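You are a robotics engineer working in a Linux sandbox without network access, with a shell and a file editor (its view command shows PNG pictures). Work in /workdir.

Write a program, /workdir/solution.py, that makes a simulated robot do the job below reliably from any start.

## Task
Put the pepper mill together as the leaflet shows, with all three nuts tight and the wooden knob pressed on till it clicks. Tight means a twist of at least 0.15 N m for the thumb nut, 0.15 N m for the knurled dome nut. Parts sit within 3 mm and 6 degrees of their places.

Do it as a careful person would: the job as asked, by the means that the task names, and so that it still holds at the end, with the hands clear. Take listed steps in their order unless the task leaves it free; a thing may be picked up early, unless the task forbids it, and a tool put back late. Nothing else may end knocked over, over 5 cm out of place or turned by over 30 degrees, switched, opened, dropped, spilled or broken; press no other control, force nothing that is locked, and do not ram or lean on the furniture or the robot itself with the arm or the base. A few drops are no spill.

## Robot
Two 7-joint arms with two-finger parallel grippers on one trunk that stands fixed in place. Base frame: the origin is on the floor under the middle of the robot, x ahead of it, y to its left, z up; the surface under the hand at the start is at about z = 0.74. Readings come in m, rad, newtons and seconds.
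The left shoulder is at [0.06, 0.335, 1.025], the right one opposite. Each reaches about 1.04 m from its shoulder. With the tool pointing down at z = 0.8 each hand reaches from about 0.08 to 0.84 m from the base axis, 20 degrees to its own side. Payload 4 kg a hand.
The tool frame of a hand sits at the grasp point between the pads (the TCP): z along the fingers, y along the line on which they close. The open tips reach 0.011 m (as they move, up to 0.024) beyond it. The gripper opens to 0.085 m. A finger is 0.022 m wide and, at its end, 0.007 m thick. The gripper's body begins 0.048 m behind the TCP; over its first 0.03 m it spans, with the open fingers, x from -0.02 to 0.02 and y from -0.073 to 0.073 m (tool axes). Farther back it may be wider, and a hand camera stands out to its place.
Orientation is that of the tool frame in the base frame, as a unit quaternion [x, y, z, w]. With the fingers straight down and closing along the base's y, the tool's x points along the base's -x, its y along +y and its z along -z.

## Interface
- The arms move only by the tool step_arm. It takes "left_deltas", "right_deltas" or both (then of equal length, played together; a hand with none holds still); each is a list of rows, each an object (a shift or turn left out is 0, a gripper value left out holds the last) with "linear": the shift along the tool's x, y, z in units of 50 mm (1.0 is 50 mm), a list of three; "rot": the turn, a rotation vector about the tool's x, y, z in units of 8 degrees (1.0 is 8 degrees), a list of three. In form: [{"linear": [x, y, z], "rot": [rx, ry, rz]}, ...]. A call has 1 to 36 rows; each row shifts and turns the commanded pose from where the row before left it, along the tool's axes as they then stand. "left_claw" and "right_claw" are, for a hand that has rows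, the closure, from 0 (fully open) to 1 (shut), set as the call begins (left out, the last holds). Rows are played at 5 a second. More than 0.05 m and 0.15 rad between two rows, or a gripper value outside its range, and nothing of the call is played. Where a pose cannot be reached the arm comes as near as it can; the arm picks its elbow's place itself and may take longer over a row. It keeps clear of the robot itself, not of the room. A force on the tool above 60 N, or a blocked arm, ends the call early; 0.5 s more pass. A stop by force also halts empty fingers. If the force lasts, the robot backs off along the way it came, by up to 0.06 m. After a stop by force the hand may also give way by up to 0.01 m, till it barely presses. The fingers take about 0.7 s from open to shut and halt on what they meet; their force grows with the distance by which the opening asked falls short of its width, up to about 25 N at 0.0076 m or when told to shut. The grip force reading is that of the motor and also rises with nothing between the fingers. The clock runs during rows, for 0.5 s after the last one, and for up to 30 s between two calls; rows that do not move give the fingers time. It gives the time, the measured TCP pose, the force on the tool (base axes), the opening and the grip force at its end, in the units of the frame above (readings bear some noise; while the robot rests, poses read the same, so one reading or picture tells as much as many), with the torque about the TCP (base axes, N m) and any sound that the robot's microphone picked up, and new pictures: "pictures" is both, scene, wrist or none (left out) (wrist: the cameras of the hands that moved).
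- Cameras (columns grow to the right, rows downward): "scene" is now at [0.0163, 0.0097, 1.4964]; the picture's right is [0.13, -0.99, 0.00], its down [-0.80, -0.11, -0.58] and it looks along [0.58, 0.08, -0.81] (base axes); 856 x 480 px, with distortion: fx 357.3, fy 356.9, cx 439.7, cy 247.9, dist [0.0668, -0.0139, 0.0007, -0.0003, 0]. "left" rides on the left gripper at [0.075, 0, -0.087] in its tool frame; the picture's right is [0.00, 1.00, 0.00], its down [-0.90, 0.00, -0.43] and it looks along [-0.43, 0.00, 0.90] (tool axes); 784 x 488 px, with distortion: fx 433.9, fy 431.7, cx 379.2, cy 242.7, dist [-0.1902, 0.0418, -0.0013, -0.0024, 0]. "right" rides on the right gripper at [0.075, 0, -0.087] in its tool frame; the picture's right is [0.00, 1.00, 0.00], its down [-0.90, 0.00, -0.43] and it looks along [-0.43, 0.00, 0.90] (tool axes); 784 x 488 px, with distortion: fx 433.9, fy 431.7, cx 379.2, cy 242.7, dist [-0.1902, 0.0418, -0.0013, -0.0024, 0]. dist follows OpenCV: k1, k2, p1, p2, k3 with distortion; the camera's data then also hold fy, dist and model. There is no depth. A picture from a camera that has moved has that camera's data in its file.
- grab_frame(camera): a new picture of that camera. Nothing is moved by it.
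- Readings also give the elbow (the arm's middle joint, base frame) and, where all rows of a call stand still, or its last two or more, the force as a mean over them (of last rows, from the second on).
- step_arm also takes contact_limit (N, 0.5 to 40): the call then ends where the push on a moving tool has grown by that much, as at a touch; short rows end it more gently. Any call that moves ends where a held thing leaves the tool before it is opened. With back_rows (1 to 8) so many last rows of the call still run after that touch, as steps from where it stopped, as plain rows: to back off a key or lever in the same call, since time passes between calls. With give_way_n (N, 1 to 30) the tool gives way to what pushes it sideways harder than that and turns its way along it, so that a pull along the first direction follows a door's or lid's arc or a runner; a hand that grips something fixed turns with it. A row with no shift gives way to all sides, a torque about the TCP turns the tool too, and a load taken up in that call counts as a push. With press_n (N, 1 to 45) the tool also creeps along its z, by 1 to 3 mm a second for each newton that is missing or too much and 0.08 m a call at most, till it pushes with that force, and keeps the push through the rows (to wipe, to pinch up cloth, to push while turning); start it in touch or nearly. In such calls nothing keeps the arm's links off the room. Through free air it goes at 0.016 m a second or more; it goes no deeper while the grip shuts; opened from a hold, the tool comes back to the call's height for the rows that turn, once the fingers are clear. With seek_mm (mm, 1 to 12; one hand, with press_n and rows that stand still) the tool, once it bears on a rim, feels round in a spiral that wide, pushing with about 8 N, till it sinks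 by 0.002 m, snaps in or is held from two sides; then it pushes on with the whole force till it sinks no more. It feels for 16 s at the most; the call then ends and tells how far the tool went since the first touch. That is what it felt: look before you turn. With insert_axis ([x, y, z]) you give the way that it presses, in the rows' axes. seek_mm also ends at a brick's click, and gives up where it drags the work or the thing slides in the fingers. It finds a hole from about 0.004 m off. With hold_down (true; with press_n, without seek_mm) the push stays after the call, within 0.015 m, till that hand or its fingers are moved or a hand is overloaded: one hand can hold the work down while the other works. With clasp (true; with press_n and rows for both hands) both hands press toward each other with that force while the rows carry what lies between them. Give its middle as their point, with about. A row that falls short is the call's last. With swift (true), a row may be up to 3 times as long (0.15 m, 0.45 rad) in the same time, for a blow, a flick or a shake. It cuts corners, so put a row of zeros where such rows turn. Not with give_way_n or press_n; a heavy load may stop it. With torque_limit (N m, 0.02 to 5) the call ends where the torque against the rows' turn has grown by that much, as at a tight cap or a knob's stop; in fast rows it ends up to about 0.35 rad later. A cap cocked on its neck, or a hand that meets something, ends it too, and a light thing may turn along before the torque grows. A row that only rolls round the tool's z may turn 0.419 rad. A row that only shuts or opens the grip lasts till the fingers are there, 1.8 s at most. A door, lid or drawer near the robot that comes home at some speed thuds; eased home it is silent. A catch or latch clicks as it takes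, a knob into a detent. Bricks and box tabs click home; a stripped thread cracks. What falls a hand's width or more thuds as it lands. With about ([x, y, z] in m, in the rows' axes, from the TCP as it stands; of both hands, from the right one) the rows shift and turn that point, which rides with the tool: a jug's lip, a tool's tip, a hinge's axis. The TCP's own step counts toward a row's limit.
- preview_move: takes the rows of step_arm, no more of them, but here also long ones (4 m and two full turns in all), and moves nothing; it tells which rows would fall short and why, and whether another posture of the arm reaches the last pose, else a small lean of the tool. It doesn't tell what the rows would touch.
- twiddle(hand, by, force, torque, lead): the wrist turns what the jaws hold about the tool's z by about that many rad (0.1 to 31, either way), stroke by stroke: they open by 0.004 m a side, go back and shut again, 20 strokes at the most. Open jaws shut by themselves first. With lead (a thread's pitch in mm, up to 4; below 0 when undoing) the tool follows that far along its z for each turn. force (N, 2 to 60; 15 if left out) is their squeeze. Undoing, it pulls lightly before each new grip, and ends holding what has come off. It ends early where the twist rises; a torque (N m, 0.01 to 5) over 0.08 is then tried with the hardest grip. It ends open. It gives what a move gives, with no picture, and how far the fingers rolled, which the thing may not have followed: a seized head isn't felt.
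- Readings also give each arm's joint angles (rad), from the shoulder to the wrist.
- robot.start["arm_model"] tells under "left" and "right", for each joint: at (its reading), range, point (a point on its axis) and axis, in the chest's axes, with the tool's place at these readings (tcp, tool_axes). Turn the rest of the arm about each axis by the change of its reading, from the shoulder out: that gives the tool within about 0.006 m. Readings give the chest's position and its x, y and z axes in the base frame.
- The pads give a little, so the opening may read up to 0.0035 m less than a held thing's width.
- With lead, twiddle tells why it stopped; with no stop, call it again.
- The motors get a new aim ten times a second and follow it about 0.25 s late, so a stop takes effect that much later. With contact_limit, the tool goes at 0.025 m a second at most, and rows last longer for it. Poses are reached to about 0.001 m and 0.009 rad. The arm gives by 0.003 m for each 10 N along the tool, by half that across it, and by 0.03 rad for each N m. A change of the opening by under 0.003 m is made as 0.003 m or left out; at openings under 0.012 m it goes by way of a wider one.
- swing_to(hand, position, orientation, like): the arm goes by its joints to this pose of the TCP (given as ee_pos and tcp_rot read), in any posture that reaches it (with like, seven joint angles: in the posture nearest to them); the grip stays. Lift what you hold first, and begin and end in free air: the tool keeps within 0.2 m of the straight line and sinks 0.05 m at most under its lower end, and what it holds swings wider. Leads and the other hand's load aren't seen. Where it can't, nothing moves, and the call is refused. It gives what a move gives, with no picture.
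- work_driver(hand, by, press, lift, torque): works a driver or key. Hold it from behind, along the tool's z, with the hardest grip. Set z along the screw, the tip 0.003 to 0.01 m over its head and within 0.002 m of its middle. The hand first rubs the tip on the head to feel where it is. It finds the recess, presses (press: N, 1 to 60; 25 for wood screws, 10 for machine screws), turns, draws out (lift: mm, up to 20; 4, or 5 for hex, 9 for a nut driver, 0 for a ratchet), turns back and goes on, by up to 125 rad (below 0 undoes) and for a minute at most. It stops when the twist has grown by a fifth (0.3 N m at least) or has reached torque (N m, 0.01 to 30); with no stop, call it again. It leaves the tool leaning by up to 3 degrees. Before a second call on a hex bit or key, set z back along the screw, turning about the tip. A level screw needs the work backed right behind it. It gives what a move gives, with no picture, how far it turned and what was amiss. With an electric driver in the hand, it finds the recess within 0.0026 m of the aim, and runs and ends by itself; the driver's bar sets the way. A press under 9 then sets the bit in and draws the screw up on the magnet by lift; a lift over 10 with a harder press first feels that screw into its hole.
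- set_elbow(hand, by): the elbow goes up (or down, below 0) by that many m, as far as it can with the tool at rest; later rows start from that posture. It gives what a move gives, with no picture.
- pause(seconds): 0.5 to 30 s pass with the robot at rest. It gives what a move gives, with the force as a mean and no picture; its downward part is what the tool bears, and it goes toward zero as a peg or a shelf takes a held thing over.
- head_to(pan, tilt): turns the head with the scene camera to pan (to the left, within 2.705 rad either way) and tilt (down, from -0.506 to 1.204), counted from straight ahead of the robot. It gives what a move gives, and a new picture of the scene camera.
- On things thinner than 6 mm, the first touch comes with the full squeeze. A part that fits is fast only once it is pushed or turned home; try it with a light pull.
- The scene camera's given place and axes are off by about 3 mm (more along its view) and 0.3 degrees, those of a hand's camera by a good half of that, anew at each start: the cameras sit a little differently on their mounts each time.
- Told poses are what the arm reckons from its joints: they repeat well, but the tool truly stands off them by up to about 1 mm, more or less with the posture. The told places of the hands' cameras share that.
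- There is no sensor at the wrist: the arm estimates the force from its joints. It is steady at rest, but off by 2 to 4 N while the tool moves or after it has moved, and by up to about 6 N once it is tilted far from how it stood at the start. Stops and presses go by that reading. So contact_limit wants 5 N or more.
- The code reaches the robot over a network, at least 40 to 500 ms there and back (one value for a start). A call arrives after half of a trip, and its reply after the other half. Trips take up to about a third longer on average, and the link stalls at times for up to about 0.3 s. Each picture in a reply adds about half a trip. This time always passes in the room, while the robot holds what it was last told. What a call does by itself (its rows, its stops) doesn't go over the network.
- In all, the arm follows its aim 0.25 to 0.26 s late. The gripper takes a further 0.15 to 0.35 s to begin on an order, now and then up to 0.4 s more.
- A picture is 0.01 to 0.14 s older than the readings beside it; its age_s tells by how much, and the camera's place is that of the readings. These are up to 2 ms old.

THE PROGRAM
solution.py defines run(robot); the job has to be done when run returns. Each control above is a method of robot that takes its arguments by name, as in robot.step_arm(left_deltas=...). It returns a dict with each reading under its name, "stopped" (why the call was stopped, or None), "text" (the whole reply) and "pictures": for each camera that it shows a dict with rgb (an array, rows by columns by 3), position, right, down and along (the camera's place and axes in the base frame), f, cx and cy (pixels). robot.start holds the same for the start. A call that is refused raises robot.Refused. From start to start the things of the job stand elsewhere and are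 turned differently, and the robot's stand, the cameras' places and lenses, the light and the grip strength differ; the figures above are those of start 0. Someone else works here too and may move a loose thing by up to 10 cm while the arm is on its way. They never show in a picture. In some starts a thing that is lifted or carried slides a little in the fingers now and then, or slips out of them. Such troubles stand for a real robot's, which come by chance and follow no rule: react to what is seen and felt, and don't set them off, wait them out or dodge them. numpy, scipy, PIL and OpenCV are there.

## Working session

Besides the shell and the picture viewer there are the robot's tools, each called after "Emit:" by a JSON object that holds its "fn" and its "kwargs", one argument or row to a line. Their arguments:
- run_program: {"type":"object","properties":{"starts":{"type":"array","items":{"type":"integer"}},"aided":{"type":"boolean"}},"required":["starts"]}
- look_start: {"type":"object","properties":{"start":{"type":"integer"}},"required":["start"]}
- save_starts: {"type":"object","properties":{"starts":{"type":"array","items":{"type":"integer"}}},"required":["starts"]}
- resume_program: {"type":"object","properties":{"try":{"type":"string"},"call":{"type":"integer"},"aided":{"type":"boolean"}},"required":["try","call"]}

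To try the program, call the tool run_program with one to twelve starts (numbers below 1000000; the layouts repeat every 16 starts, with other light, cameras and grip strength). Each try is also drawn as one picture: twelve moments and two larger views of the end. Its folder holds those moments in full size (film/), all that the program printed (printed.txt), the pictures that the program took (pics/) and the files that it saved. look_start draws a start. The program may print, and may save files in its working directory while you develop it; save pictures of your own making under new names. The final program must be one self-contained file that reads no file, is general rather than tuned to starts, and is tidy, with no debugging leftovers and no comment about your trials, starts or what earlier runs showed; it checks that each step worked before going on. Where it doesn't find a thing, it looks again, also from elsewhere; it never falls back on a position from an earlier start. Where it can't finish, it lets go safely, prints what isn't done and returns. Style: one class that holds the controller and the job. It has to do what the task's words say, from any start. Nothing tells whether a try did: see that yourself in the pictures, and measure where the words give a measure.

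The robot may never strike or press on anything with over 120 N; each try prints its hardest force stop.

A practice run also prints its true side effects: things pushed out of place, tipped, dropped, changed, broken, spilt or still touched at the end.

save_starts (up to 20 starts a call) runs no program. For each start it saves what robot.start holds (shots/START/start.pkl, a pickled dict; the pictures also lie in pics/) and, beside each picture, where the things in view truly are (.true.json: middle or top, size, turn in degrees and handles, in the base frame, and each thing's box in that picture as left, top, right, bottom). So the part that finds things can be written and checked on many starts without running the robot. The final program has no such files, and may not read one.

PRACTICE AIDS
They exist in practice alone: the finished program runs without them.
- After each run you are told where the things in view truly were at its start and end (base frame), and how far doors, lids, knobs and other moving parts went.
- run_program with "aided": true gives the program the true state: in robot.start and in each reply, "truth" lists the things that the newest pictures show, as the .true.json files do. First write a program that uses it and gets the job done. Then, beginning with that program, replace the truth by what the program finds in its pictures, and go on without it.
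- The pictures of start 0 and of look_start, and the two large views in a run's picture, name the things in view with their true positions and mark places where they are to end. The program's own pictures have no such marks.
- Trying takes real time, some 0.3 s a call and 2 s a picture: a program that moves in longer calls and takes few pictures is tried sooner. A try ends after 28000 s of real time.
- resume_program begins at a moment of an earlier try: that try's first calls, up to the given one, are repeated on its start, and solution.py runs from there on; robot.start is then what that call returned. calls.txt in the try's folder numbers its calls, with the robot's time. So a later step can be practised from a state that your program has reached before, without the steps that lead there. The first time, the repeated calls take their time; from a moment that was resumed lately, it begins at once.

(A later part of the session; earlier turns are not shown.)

View /tmp/a.png

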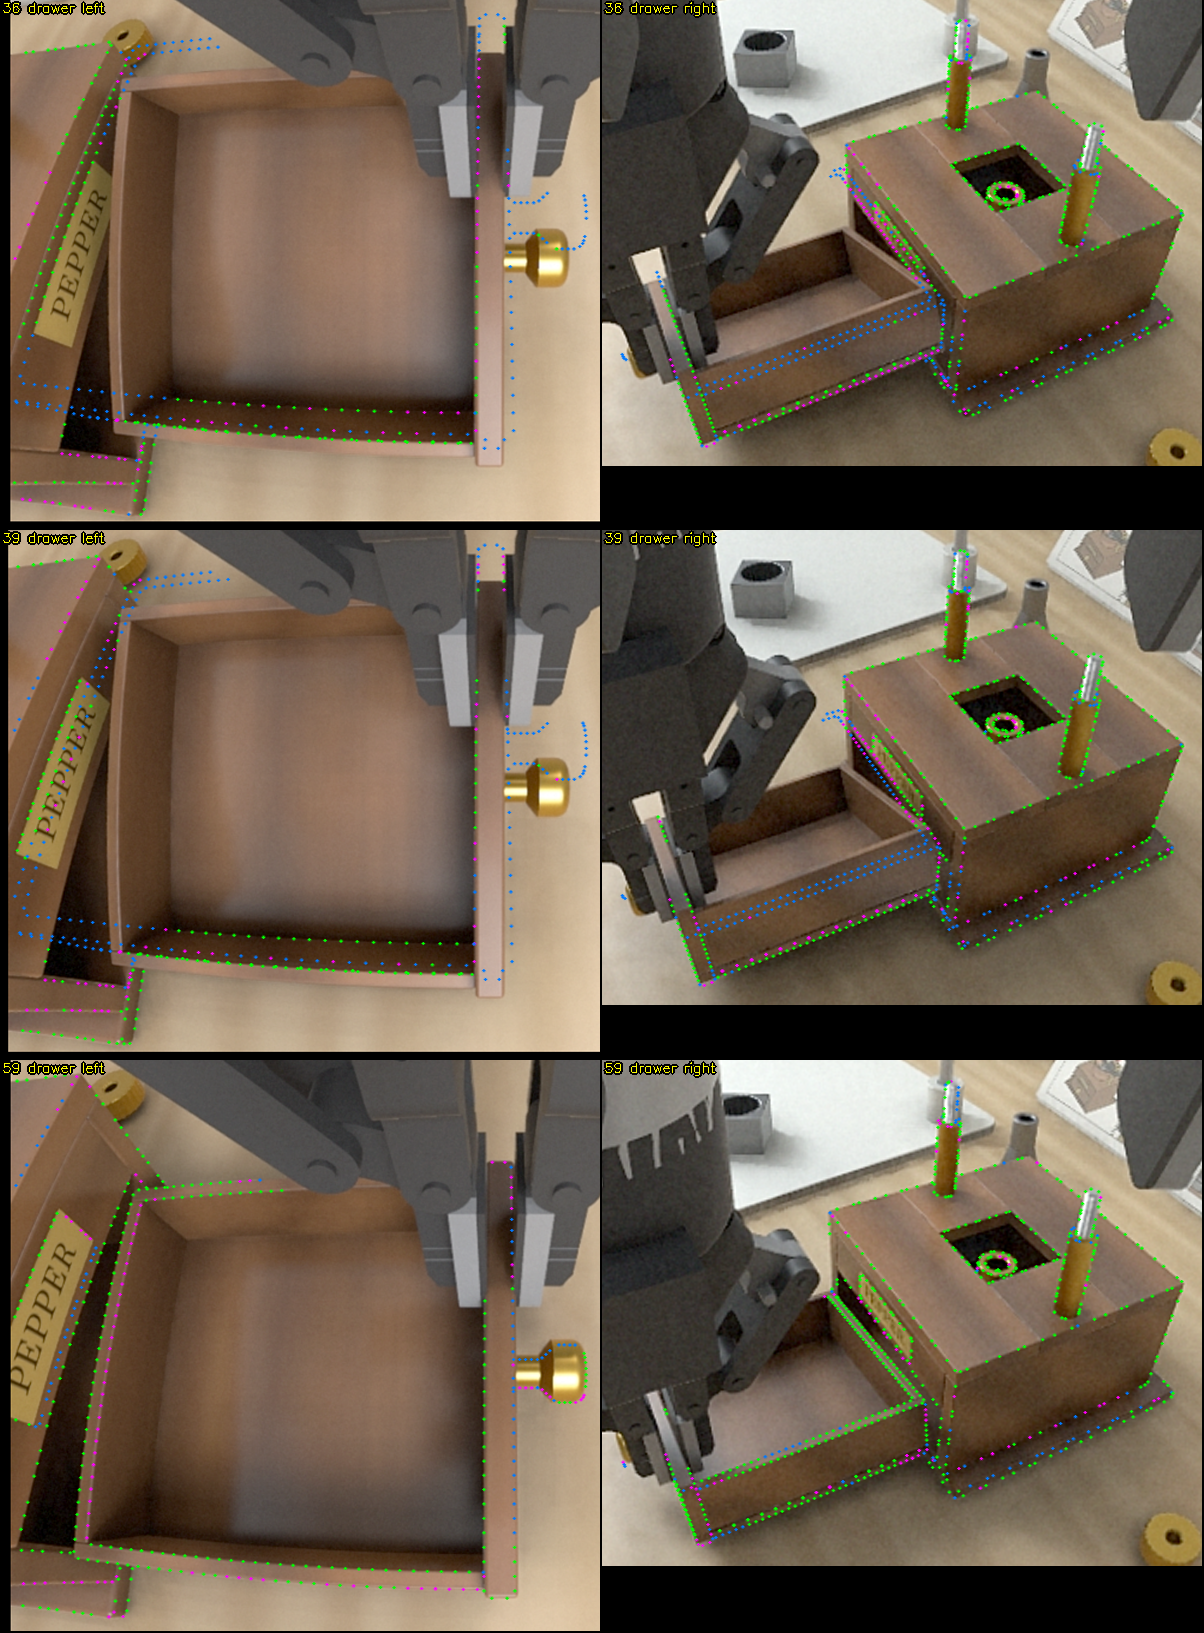

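```bash
cd /workdir; ls; wc -l src/*; cat src/k_control.py
```

```text
dev
pics
runs
shots
solution.py
src
start0
   257 src/a_geometry.py
   221 src/b_parts.py
   206 src/c_vision.py
   342 src/d_search.py
   213 src/e_plan.py
   219 src/k_control.py
   298 src/l_find.py
   474 src/m_job.py
     2 src/z_run.py
  2232 total
# ---------------------------------------------------------------- the controller and the job

OPEN = 85.0
PARKED = {hand: placed(pointing_down(-70 * SIDE[hand]), (350, 500 * SIDE[hand], 1040)) for hand in HANDS}
FIELD = (620, 50), (360, 580)
RIVALS = {"nut": "bush", "bush": "nut"}  # parts that look alike
FAINT = ("cone", "dome")  # parts that are looked for last, as other things may pass for them
ATTEMPTS = 8
TORQUE = 0.25  # N m; well over what the nuts need to be tight


class MillBuilder:
    """Drives both arms and puts the pepper mill together. A step that fails raises RuntimeError."""

    def __init__(self, robot):
        self.robot = robot
        self.state = dict(robot.start)
        self.aim = {hand: self.tool(hand) for hand in HANDS}
        chest = np.array(robot.start["chest position"]) * 1000
        self.shoulder = {hand: chest + np.array(robot.start["arm_model"][hand]["point"][1]) * 1000 for hand in HANDS}
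        self.mount = {hand: np.eye(4) for hand in HANDS}  # how each camera truly sits
        self.tint = {}  # the table's hue in each camera
        self.surveys = 0
        self.case = None
        self.case_lost = False
        self.watcher = None  # the watching camera's last pose, as told and as measured
        self.fixtures = []  # (kind, pose) of what stays on the table
        self.clutter = np.zeros((0, 3))
        self.loose = []  # the parts that lie about, each with its kind and pose
        self.refuted = []  # sightings that a close look did not bear out
        self.held = None
        self.fitted = {}  # for each step's part, its pose in the case's frame
        self.clicked = False
        self.attempt = 0

    # ------------------------------------------------------------ readings

    def note(self, reply):
        self.state.update(reply)
        self.clicked |= any(sound in str(reply.get("heard")) for sound in ("click", "snap"))
        return reply

    def tool(self, hand):
        return pose(np.array(self.state[hand + "_ee_pos"]) * 1000,
                    Rotation.from_quat(self.state[hand + "_tcp_rot"]).as_matrix())

    def gap(self, hand):
        return self.state[hand + "_finger_gap"] * 1000

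    def holds(self, hand, width):
        return max(1.2, width - 4.5) < self.gap(hand) < width + 3.5 and self.state[hand + "_gripper_force"] > 6

    def free_hands(self):
        return [hand for hand in HANDS if not self.held or self.held.hand != hand]

    def look(self, hand, screens=()):
        """A new view from the hand's camera, in which the grippers and the screens hide things."""
        view = make_view(self.note(self.robot.grab_frame(camera=hand))["pictures"][hand], self.mount[hand])
        view.screens = [*((gripper(self.gap(each)), self.tool(each)) for each in HANDS), *screens]
        view.tool = self.tool(hand)
        view.n = self.robot.n  #D
        if hand in self.tint:
            balance(view, self.tint[hand])
        return view

    def calibrate(self, hand, views):
        """Finds how the hand's camera truly sits, from the finger pads in its pictures, and its tint."""
        pads, told = pad_edges(self.gap(hand)), inverse(views[0].tool) @ views[0].told
        own = [SimpleNamespace(**{**vars(view), "T": told, "screens": []}) for view in views]
        sideways = grid((5, 5, 0), 0.2) @ told[:3, :3].T
        trials = [(sweep(own, pads, pose(depth * told[:3, 2]), sideways, 1, most=200), depth)
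                  for depth in np.arange(-4, 4.1, 0.8)]
        _, scores, depth = best((scores.max(), scores, depth) for scores, depth in trials)
        tool = refine(own, pads, pose(depth * told[:3, 2] + sideways[scores.argmax()]),
                      (2, 2, 2, 0.15, 0.15, 0.15), (2, 1.5, 1.5))
        self.mount[hand] = inverse(told) @ inverse(tool) @ told
        tones = np.concatenate([table_tones(view) for view in views])
        self.tint[hand] = np.median(tones[tones[:, 1] > np.percentile(tones[:, 1], 45)], 0)[:2]
        self.say("calibrate", hand, support(own, pads, tool), self.mount[hand][:3, 3], self.tint[hand])  #D
        for view in views:
            view.T = view.told @ self.mount[hand]
            balance(view, self.tint[hand])

    # ------------------------------------------------------------ what stands where

    def mill(self):
        """The case and what is fitted to it, as (kind, pose) pairs."""
        if self.case is None:
            return []
        return [("case", self.case), *((STEPS[name].kind, self.case @ T) for name, T in self.fitted.items())]

    def screens(self, mill=True):
        """The tall things, as (shape, pose) pairs."""
        tall = [(kind, T) for kind, T in self.fixtures if kind in ("leaflet", "holder")]
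        return [(SHAPES[kind], T) for kind, T in tall + (self.mill() if mill else [])]

    def ground(self, without=None, extra=()):
        """The terrain of all known things but one, and of the extra sets of points."""
        things = [*self.fixtures, *self.mill(), *((part.kind, part.T) for part in self.loose if part is not without)]
        skins = [carry(T, SHAPES[kind].skin[:, 0]) for kind, T in things]
        return terrain(np.concatenate([self.clutter, *extra, *skins]))

    def taken(self, parts):
        """What no loose thing can share its place with, as (kind, pose) pairs."""
        firm = [(kind, T) for kind, T in self.fixtures if kind in ("leaflet", "holder", "rib")]
        return [*firm, ("case", self.case), *((part.kind, part.T) for part in parts)]

    # ------------------------------------------------------------ moving

    def effort(self, hand, poses):
        """A cost for each pose: nothing where it is easy for the arm, and large where it is out of reach."""
        stretch, bend, roll = posture(hand, self.shoulder[hand], poses)
        strain = np.max([0 * bend, (stretch - 670) / 52, (330 - stretch) / 60, (bend - 100) / 13, (35 - bend) / 20,
                         (abs(roll - 180) - 135) / 29], 0)
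        return 2 * strain ** 2 + 100 * (strain > 0.92)

    def path(self, hand, goals, pace=48.0, turn_pace=8.5):
        """Poses a row apart through the goals; the hand rolls the way its wrist allows."""
        T, poses = self.aim[hand], []
        roll = 180 - np.degrees(self.state[hand + "_joint angles"][6])
        for goal in goals:
            (lean0, yaw0), (lean1, yaw1) = lean_and_yaw(T), lean_and_yaw(goal)
            short, ways = wrapped(yaw1 - yaw0), []
            far = abs(short) > 12 or norm(goal[:2, 3] - T[:2, 3]) > 100 or norm(lean1 - lean0) > 20
            for spin in (short, short - np.copysign(360, short))[:1 + far]:
                count = 1 + int(max(norm(goal[:3, 3] - T[:3, 3]) / pace, (abs(spin) + norm(lean1 - lean0)) / turn_pace))
                way = [placed(turn(lean0 + t * (lean1 - lean0)) @ pointing_down(yaw0 + t * spin),
                              T[:3, 3] + t * (goal[:3, 3] - T[:3, 3])) for t in np.arange(1, count + 1) / count]
                end = np.unwrap([roll, *posture(hand, self.shoulder[hand], way)[2]], period=360)[-1]
                ways.append((-abs(end - 180), end, way))
            _, roll, way = best(ways)
            poses += way
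            T = goal
        return poses

    def play(self, paths, openings=None, **options):
        """Runs the hands along their paths; returns the last reply."""
        length = max(map(len, paths.values()))
        for first in range(0, length, 36):
            orders, aims = {}, dict(self.aim)
            for hand, poses in paths.items():
                rows = orders[hand + "_deltas"] = []
                for i in range(first, min(length, first + 36)):
                    goal = poses[i] if i < len(poses) else aims[hand]
                    delta, aims[hand] = inverse(aims[hand]) @ goal, goal
                    rows.append({"linear": (delta[:3, 3] / 50).tolist(), "rot": (turn_vector(delta) / 8).tolist()})
                if openings and hand in openings:
                    orders[hand + "_claw"] = float(np.clip(1 - openings[hand] / OPEN, 0, 1))
            reply = self.note(self.robot.step_arm(**orders, **options))
            for hand in paths:
                arrived = not reply["stopped"] and self.is_at(hand, aims[hand])
                self.aim[hand] = aims[hand] if arrived else self.tool(hand)
            if reply["stopped"]:
                break
        return reply

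    def is_at(self, hand, T, slack=1.0):
        miss = inverse(T) @ self.tool(hand)
        return norm(miss[:3, 3]) < 5 * slack and norm(turn_vector(miss)) < 2.5 * slack

    def go(self, hand, *goals, pace=15.0, **options):
        return self.play({hand: self.path(hand, goals, pace)}, **options)

    def set_fingers(self, hand, opening):
        self.play({hand: [self.aim[hand]]}, {hand: opening})

    def steer(self, hand, goal, pace=5.0, limit=6.0):
        """Feels its way to the goal, aiming off by what the arm now misses its aim by."""
        aim, tool = self.aim[hand], self.tool(hand)
        goal = placed(aim @ inverse(tool) @ goal, goal[:3, 3] + np.clip(aim[:3, 3] - tool[:3, 3], -2, 2))
        return self.play({hand: self.path(hand, [goal], pace, 2.0)}, contact_limit=limit)

    def route(self, hand, goal, opening, ground):
        """A path on the straight way to the goal that rises over all things; a load is carried low and slowly."""
        body, loaded = gripper_points(round(opening)), hand not in self.free_hands()
        pace = 32 if loaded else 48
        way = np.array([self.aim[hand], *self.path(hand, [goal], 0.85 * pace)])
        heights = way[:, 2, 3].copy()
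        if loaded:
            s = SHAPES[self.held.part.kind]
            load = carry(self.held.T, s.skin[::9, 0])
            body = np.r_[body, np.c_[load, np.full(len(load), 3 + s.middle[2] / 2)]]
            heights[1:-1] = heights.min()
        needs = way[:, 2, 3] + intrusion(ground, body, way)[:, -1] + 16
        runs = np.linalg.norm(way[:, :2, 3] - way[0, :2, 3], axis=1)
        way[:, 2, 3] = arched(np.maximum(heights, needs), runs)
        return self.path(hand, [way[0], *way, way[-1], goal], pace)

    def travel(self, goals, openings=None, exact=True):
        """Takes the hands through free air to their goals."""
        ground = self.ground()
        widths = {hand: self.gap(hand) for hand in HANDS} | (openings or {})
        for _ in range(2):
            goals = {hand: goal for hand, goal in goals.items()
                     if not self.is_at(hand, goal) or abs(widths[hand] - self.gap(hand)) > 4}
            if not goals:
                return
            reply = self.play({hand: self.route(hand, goal, widths[hand], ground) for hand, goal in goals.items()},
                              openings)
            if reply["stopped"]:
                raise RuntimeError(reply["stopped"])
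            if not exact:
                return
        if not all(self.is_at(hand, goal, 2.0) for hand, goal in goals.items()):
            raise RuntimeError("an arm fell short of its goal")

    def park(self, *hands):
        self.travel({hand: PARKED[hand] for hand in hands}, exact=False)

    def bring(self, hand, goal, opening=None):
        """Takes one hand to its goal, with the other out of its way."""
        self.park(OTHER[hand])
        self.travel({hand: goal}, None if opening is None else {hand: opening})

    def let_go(self, hand, width, distance=40):
        """Opens the fingers round what they hold and draws them off it."""
        self.set_fingers(hand, width + SPARE)
        self.go(hand, moved(self.aim[hand], distance * way_out(self.aim[hand])), pace=10)
```

```bash
cd /workdir; cat src/l_find.py
```

```text
    # ------------------------------------------------------------ finding the parts

    def overview(self):
        """Views of the whole table from both hands; each time from a little elsewhere."""
        sway = 45 * heading(135 * self.surveys) * bool(self.surveys)
        self.surveys += 1
        views = {hand: [] for hand in HANDS}
        for x, tilt, order in ((400, 10, HANDS), (600, 18, HANDS[::-1]), (780, 32, HANDS)):
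            for inner in order:
                targets = {hand: sway + (x, 45 + SIDE[hand] * (140 if hand == inner else 380), TABLE) for hand in HANDS}
                goals = {hand: eye_pose(target, 370, bearing(target - self.shoulder[hand]) + 35 * SIDE[hand], tilt)
                         for hand, target in targets.items()}
                self.travel(goals, {hand: OPEN for hand in self.free_hands()}, exact=False)
                for hand in HANDS:
                    views[hand].append(self.look(hand))
        for hand in HANDS:
            if hand not in self.tint:
                self.calibrate(hand, views[hand])
        return views["left"] + views["right"]

    def chart(self, field):
        """Finds the case, the leaflet, the two boards and what is fixed on them."""
        score, case = search(field, "case", 2, 2)[0]
        self.say("survey case", score, case[:3, 3], bearing(case[:3, 0]))  #D
        if score < 0.2:
            raise RuntimeError("the case was not found")
        self.case = levelled(case, TABLE)
        boards = [levelled(T, TABLE) for _, T in search(field, "board", 2, 1)]
        corners = [(k, T) for k, board in enumerate(boards) for T in spun("board", board)]
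        _, shaft, k, board = best((*upright_shaft(field.views, T @ HOLDER_PLACE), k, T) for k, T in corners)
        bridge = search(field, "bridge", 2, 2)[0][1][:3, 3]
        ribbed = min(spun("board", boards[1 - k]), key=lambda T: norm(carry(T, 90 * Y) - bridge))
        self.fixtures = [("leaflet", search(field, "leaflet", 1, 2)[0][1]), ("board", board), ("board", ribbed),
                         ("holder", levelled(shaft, BOARD)), ("peg", board @ PEG_PLACE),
                         *(("rib", ribbed @ place) for place in RIB_PLACES)]

    def survey(self):
        """Looks over the whole table for the case and for all parts that are still loose."""
        views = self.overview()
        if self.case is None:
            self.chart(evidence(views, *FIELD))
        for view in views:
            view.screens += self.screens()
        wanted, sightings = [step.kind for name, step in STEPS.items() if name not in self.fitted], []
        if "shaft" in wanted:
            score, T = upright_shaft(views, dict(self.fixtures)["holder"])
            sightings.append((1.5 * score, "shaft", T))
        field = evidence(views, *FIELD)
        for kind in sorted(dict.fromkeys(wanted), key=lambda kind: kind in FAINT):
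            sure = [(other, T) for score, other, T in sightings if score > 0.5 and other != RIVALS.get(kind)]
            places = 6 if kind in FAINT or kind in RIVALS else 3
            sightings += [(score, kind, T) for score, T in search(field, kind, places, 3, self.taken([]) + sure)]
        self.loose = []
        for score, kind, T in ranked(sightings):
            refuted = not vacant(kind, T, [(kind, part.T) for part in self.refuted if part.kind == kind])
            if kind in wanted and score > 0.1 and vacant(kind, T, self.taken(self.loose)):
                if not refuted or self.surveys % 3 == 0:
                    wanted.remove(kind)
                    self.loose.append(SimpleNamespace(kind=kind, T=T))
                    self.say("survey", kind, score, self.where(kind, T))  #D
        self.clutter = clutter(field, [*self.mill(), *((part.kind, part.T) for part in self.loose)])

    def study(self, target, distance, screens):
        """Two views of the target from different sides, by whichever free hand sees it best."""
        ground, probes, choices = self.ground(), target + grid((14, 14, 0), 14), []
        options = np.array(list(product((0, 50, 110), range(0, 360, 20), (12, 28, 42))))
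        poses = np.array([eye_pose(target, distance + farther, yaw, tilt) for farther, yaw, tilt in options])
        eyes = np.array([carry(T, CAMERA) for T in poses])
        costs = options[:, 0] / 60 + abs(options[:, 2] - 28) / 40
        costs += 100 * (intrusion(ground, gripper_points(OPEN), poses)[:, -1] > -10)
        costs += [6 * hidden(screens, probes, eye) for eye in eyes]
        sights = unit(eyes - target)
        alike = np.maximum(0, 38 - np.degrees(np.arccos(np.clip(sights @ sights.T, -1, 1)))) / 6
        for hand in self.free_hands():
            single = costs + self.effort(hand, poses) + abs(target[1] - self.shoulder[hand][1]) / 1000
            rolls = posture(hand, self.shoulder[hand], poses)[2]
            start = abs(rolls - 180 + np.degrees(self.state[hand + "_joint angles"][6]))
            pairs = single[:, None] + single + alike + (start[:, None] + abs(rolls[:, None] - rolls)) / 400
            choices.append((-pairs.min(), hand, np.unravel_index(pairs.argmin(), pairs.shape)))
        _, hand, pair = best(choices)
        self.park(OTHER[hand])
        views = []
        for k in pair:
            self.travel({hand: poses[k]}, {hand: OPEN}, exact=False)
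            views.append(self.look(hand, screens))
        return views

    def match(self, views, part):
        """The part's pose in close views, where it was or within reach of there; None if it is not seen."""
        kind, others = part.kind, [other for other in self.loose if other is not part]
        field = evidence(views, carry(part.T, SHAPES[kind].middle), (130, 130))
        score, T = settled(views, kind, part.T)
        sightings = [(score * (1.5 if kind == "shaft" else 1.1), T)]
        sightings += search(field, kind, 3, 3, self.taken(others))
        score, T = best(sightings)
        if 0.12 < score < 0.4 and kind not in PERIOD and vacant(kind, T, self.taken(others)):
            sightings.append(tumbled(views, kind, T))
        self.say("match", kind, *(f"{score:.2f} {self.where(kind, T)} |" for score, T in sightings[:2] + sightings[-1:]))  #D
        for score, T in ranked(sightings):
            rival = settled(views, RIVALS[kind], T)[0] if kind in RIVALS else 0
            self.say("rival", rival) if rival else None  #D
            if score > max(0.25, rival):
                return T
        return None

    def inspect(self, part):
        """Looks at the part closely, following it if it has been moved; returns the views, or forgets the part."""
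        s, farther = SHAPES[part.kind], 0
        for _ in range(4):
            middle = carry(part.T, s.middle)
            views = self.study(middle, 170 + 0.55 * np.ptp(s.skin[:, 0], axis=0).max() + farther, self.screens())
            T = self.match(views, part)
            if T is None and farther:
                break
            if T is not None:
                part.T = max(T, resting(part.kind, T, TABLE), key=lambda P: P[2, 3])
                if not farther and norm(carry(T, s.middle) - middle) < 35:
                    self.recheck(views, [other for other in self.loose if other is not part], middle)
                    return views
            farther = 130 if T is None else 0
        self.refuted.append(part)
        self.forget(part)
        return None

    def recheck(self, views, parts, centre):
        """Improves the poses of those parts that lie near the centre of close views."""
        for part in parts:
            if norm(carry(part.T, SHAPES[part.kind].middle) - centre) < 110 and part.kind != "shaft":
                score, T = settled(views, part.kind, part.T)
                if score > 0.4:
                    part.T = T

    def find(self, kind):
        """A loose part of this kind, and close views of it."""
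        for looked in range(3):
            if looked:
                self.survey()
            for part in [part for part in self.loose if part.kind == kind]:
                views = self.inspect(part)
                if views:
                    return part, views
        raise RuntimeError(f"the {kind} was not found")

    def forget(self, part):
        self.loose = [other for other in self.loose if other is not part]

    def find_case(self):
        """Looks for the case round where it stood, if need be again from farther off."""
        middle, mill = carry(self.case, 70 * Z), mill_shape(tuple(self.fitted))
        for distance in (330, 400):
            views = self.study(middle, distance + 10 * self.attempt, self.screens(mill=False))
            starts = [self.case, *(T for _, T in search(evidence(views, middle, (150, 150)), "case", 2, 2))]
            fits = [refine(views, mill, T, (5, 5, 2, 0.05, 0.05, 8), WIDE) for T in starts]
            score, T = best((support(views, mill, T), T) for T in fits)
            self.say("find case", score, T[:3, 3] - self.case[:3, 3])  #D
            if score > 0.33:
                self.case, self.case_lost = levelled(T, TABLE), False
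                return
        raise RuntimeError("the case was not found")

    # ------------------------------------------------------------ picking up and setting down

    def handiness(self, hand, poses):
        """A cost for tool poses at the mill: the other hand's camera should see in between the fingers."""
        return 0.6 * (poses[:, :3, 1] @ self.case[:3, 0]) ** 2 + 0.12 * (1 - SIDE[hand] * poses[:, 1, 0])

    def plan(self, part, goals, stroke):
        """The easiest way to take the part to one of the goals and to move it by the stroke from there."""
        kind, ground = part.kind, self.ground(part)
        starts = spun(kind, part.T)
        if kind in REVERSIBLE:
            starts = np.r_[starts, spun(kind, flipped(kind, part.T))]

        def costs(poses, offset, body):
            both = np.array([poses, poses])
            both[1, :, :3, 3] += offset
            lean = np.degrees(np.arccos(np.clip(-poses[:, 2, 2], -1, 1)))
            cost = np.array([self.effort(hand, both).max(0) for hand in HANDS]) + (lean / 55) ** 2 + 100 * (lean > 95)
            possible = cost.min(0) < 40
            if possible.any():
                cost[:, possible] += crowding(ground, body, poses[possible])
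            return cost

        choice = SimpleNamespace(cost=20.0, hand=None)
        for grip in grips(kind):
            if grip.cost >= choice.cost:
                break
            body, ends = fingers(grip.pinch.width), goals @ grip.squared
            here = costs(starts @ grip.T, 40 * Z, body)
            if grip.cost + here.min() >= choice.cost:
                continue
            there = costs(ends, stroke, body) + [self.handiness(hand, ends) for hand in HANDS]
            for hand, first, second in zip(HANDS, here, there):
                total = grip.cost + first.min() + second.min() + abs(part.T[1, 3] - self.shoulder[hand][1]) / 1500
                if total < choice.cost:
                    choice = SimpleNamespace(cost=total, hand=hand, grip=grip.T, pinch=grip.pinch,
                                             start=starts[first.argmin()], goal=goals[second.argmin()])
        self.say("plan", kind, choice.hand, choice.cost, *([self.told(choice.start @ choice.grip), "grip", choice.grip[:3, 3], "goal", self.told(choice.goal @ choice.grip)] if choice.hand else []))  #D
        return choice if choice.hand else None

    def sight(self, part, views):
        """Improves the part's pose with one more view, which has to show it."""
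        s = SHAPES[part.kind]
        spin = 2 if part.kind in PERIOD else 0.01
        before = part.T  #D
        part.T = refine(views, s, part.T, (2, 2, 1.5, 1, 1, spin), (6, 4, 2.5, 1.5))
        self.say("sight", part.kind, part.T[:3, 3] - before[:3, 3], *(support([view], s, part.T) for view in views))  #D
        if support(views[-1:], s, part.T) < 0.15:
            raise RuntimeError(f"the {part.kind} is no longer where it was")

    def take(self, part, views, choice):
        """Picks the part up as planned."""
        hand, width, part.T = choice.hand, choice.pinch.width, choice.start

        def above(rise):
            return moved(part.T @ choice.grip, rise * way_out(part.T @ choice.grip))

        self.bring(hand, above(55), width + SPARE)
        views = [*views, self.look(hand, self.screens())]
        self.sight(part, views)
        for rise in (14, 0):
            stopped = self.steer(hand, above(rise), limit=8)["stopped"]
            if stopped and not self.is_at(hand, above(rise), 0.6):
                self.steer(hand, above(rise), limit=8)
                if not self.is_at(hand, above(rise), 0.6):
                    raise RuntimeError(f"the fingers met something on their way to the {part.kind}")
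        self.sight(part, [views[-1], self.look(hand, self.screens())])
        if norm((above(0) - self.tool(hand))[:3, 3]) > 1.5:
            self.steer(hand, placed(self.tool(hand), above(0)[:3, 3]), 2)
        T = squeezed(choice.pinch, inverse(self.tool(hand)) @ part.T)
        self.set_fingers(hand, 0)
        self.say("gripped", part.kind, self.gap(hand), T[:3, 3], inverse(choice.grip)[:3, 3])  #D
        if not self.holds(hand, width):
            self.let_go(hand, max(width, self.gap(hand)))
            raise RuntimeError(f"the fingers did not get the {part.kind}")
        self.forget(part)
        self.held = SimpleNamespace(hand=hand, part=part, pinch=choice.pinch, T=T, spin=np.eye(4), setbacks=0)
        self.go(hand, moved(self.aim[hand], 40 * Z), pace=10)
        self.check_grip()

    def check_grip(self):
        if not self.holds(self.held.hand, self.held.pinch.width):
            raise RuntimeError(f"the {self.held.part.kind} slipped out of the fingers")

    def set_down(self, T):
        """Sets the held part down on the table at T."""
        hand, part = self.held.hand, self.held.part
        goal = T @ inverse(self.held.T)
        self.bring(hand, moved(goal, 45 * Z))
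        for rise, pace in ((34, 5), (4, 4), (-6, 1.5)):
            self.steer(hand, moved(goal, rise * Z), pace)
        self.release()
        self.loose.append(part)

    def release(self):
        """Lets go of the held part where it is now."""
        held, self.held = self.held, None
        held.part.T = self.tool(held.hand) @ held.T
        self.let_go(held.hand, held.pinch.width)

    def free_spots(self, part):
        """The nearest few places on the bare table, out of the drawer's way, with room for part and fingers."""
        need = np.ptp(SHAPES[part.kind].skin[:, 0], axis=0).max() / 2 + 35
        room = TILE * cv2.distanceTransform(np.uint8(self.ground(part)[..., 0] <= TABLE), cv2.DIST_L2, 3)
        spots = grid((160, 400, 0), 40) + (480, 40, TABLE)
        spots = spots[(room[tiles(spots)] > need) & ~in_lane(self.case, spots, need)]
        remoteness = np.linalg.norm(spots - part.T[:3, 3], axis=1) + abs(spots[:, 0] - 480)
        return spots[np.argsort(remoteness)[:4]]

    def relay(self, part, views):
        """Moves the part to a free spot, upright if a grip allows that; False if there is no grip on it."""
        kind, spots = part.kind, self.free_spots(part)
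        if not len(spots):
            raise RuntimeError(f"there is no room to set the {kind} down")
        for tilt in (*PUT_DOWN.get(kind, (0,)), angle(part.T[:3, 2], Z)):
            lying = resting(kind, turn(Y * tilt) @ pose(-SHAPES[kind].middle), 4)
            yaws = range(90, 271, 30) if tilt > 30 else range(0, 360, 30)
            goals = np.array([pose(spot) @ turn(Z * yaw) @ lying for spot in spots for yaw in yaws])
            choice = self.plan(part, goals, 45 * Z)
            if choice:
                self.take(part, views, choice)
                self.set_down(choice.goal)
                return True
        return False

    def make_room(self, part):
        """Moves away the nearest of the loose parts that crowd this one, if it is truly there."""
        def distance(other):
            first, second = (carry(each.T, SHAPES[each.kind].skin[::25, 0]) for each in (part, other))
            return np.linalg.norm(first[:, None] - second, axis=2).min()

        near = [other for other in self.loose if other is not part and distance(other) < 60]
        for other in sorted(near, key=distance):
            views = self.inspect(other)
            if not views or self.relay(other, views):
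                return
        raise RuntimeError(f"no grip on the {part.kind} is within reach")
```

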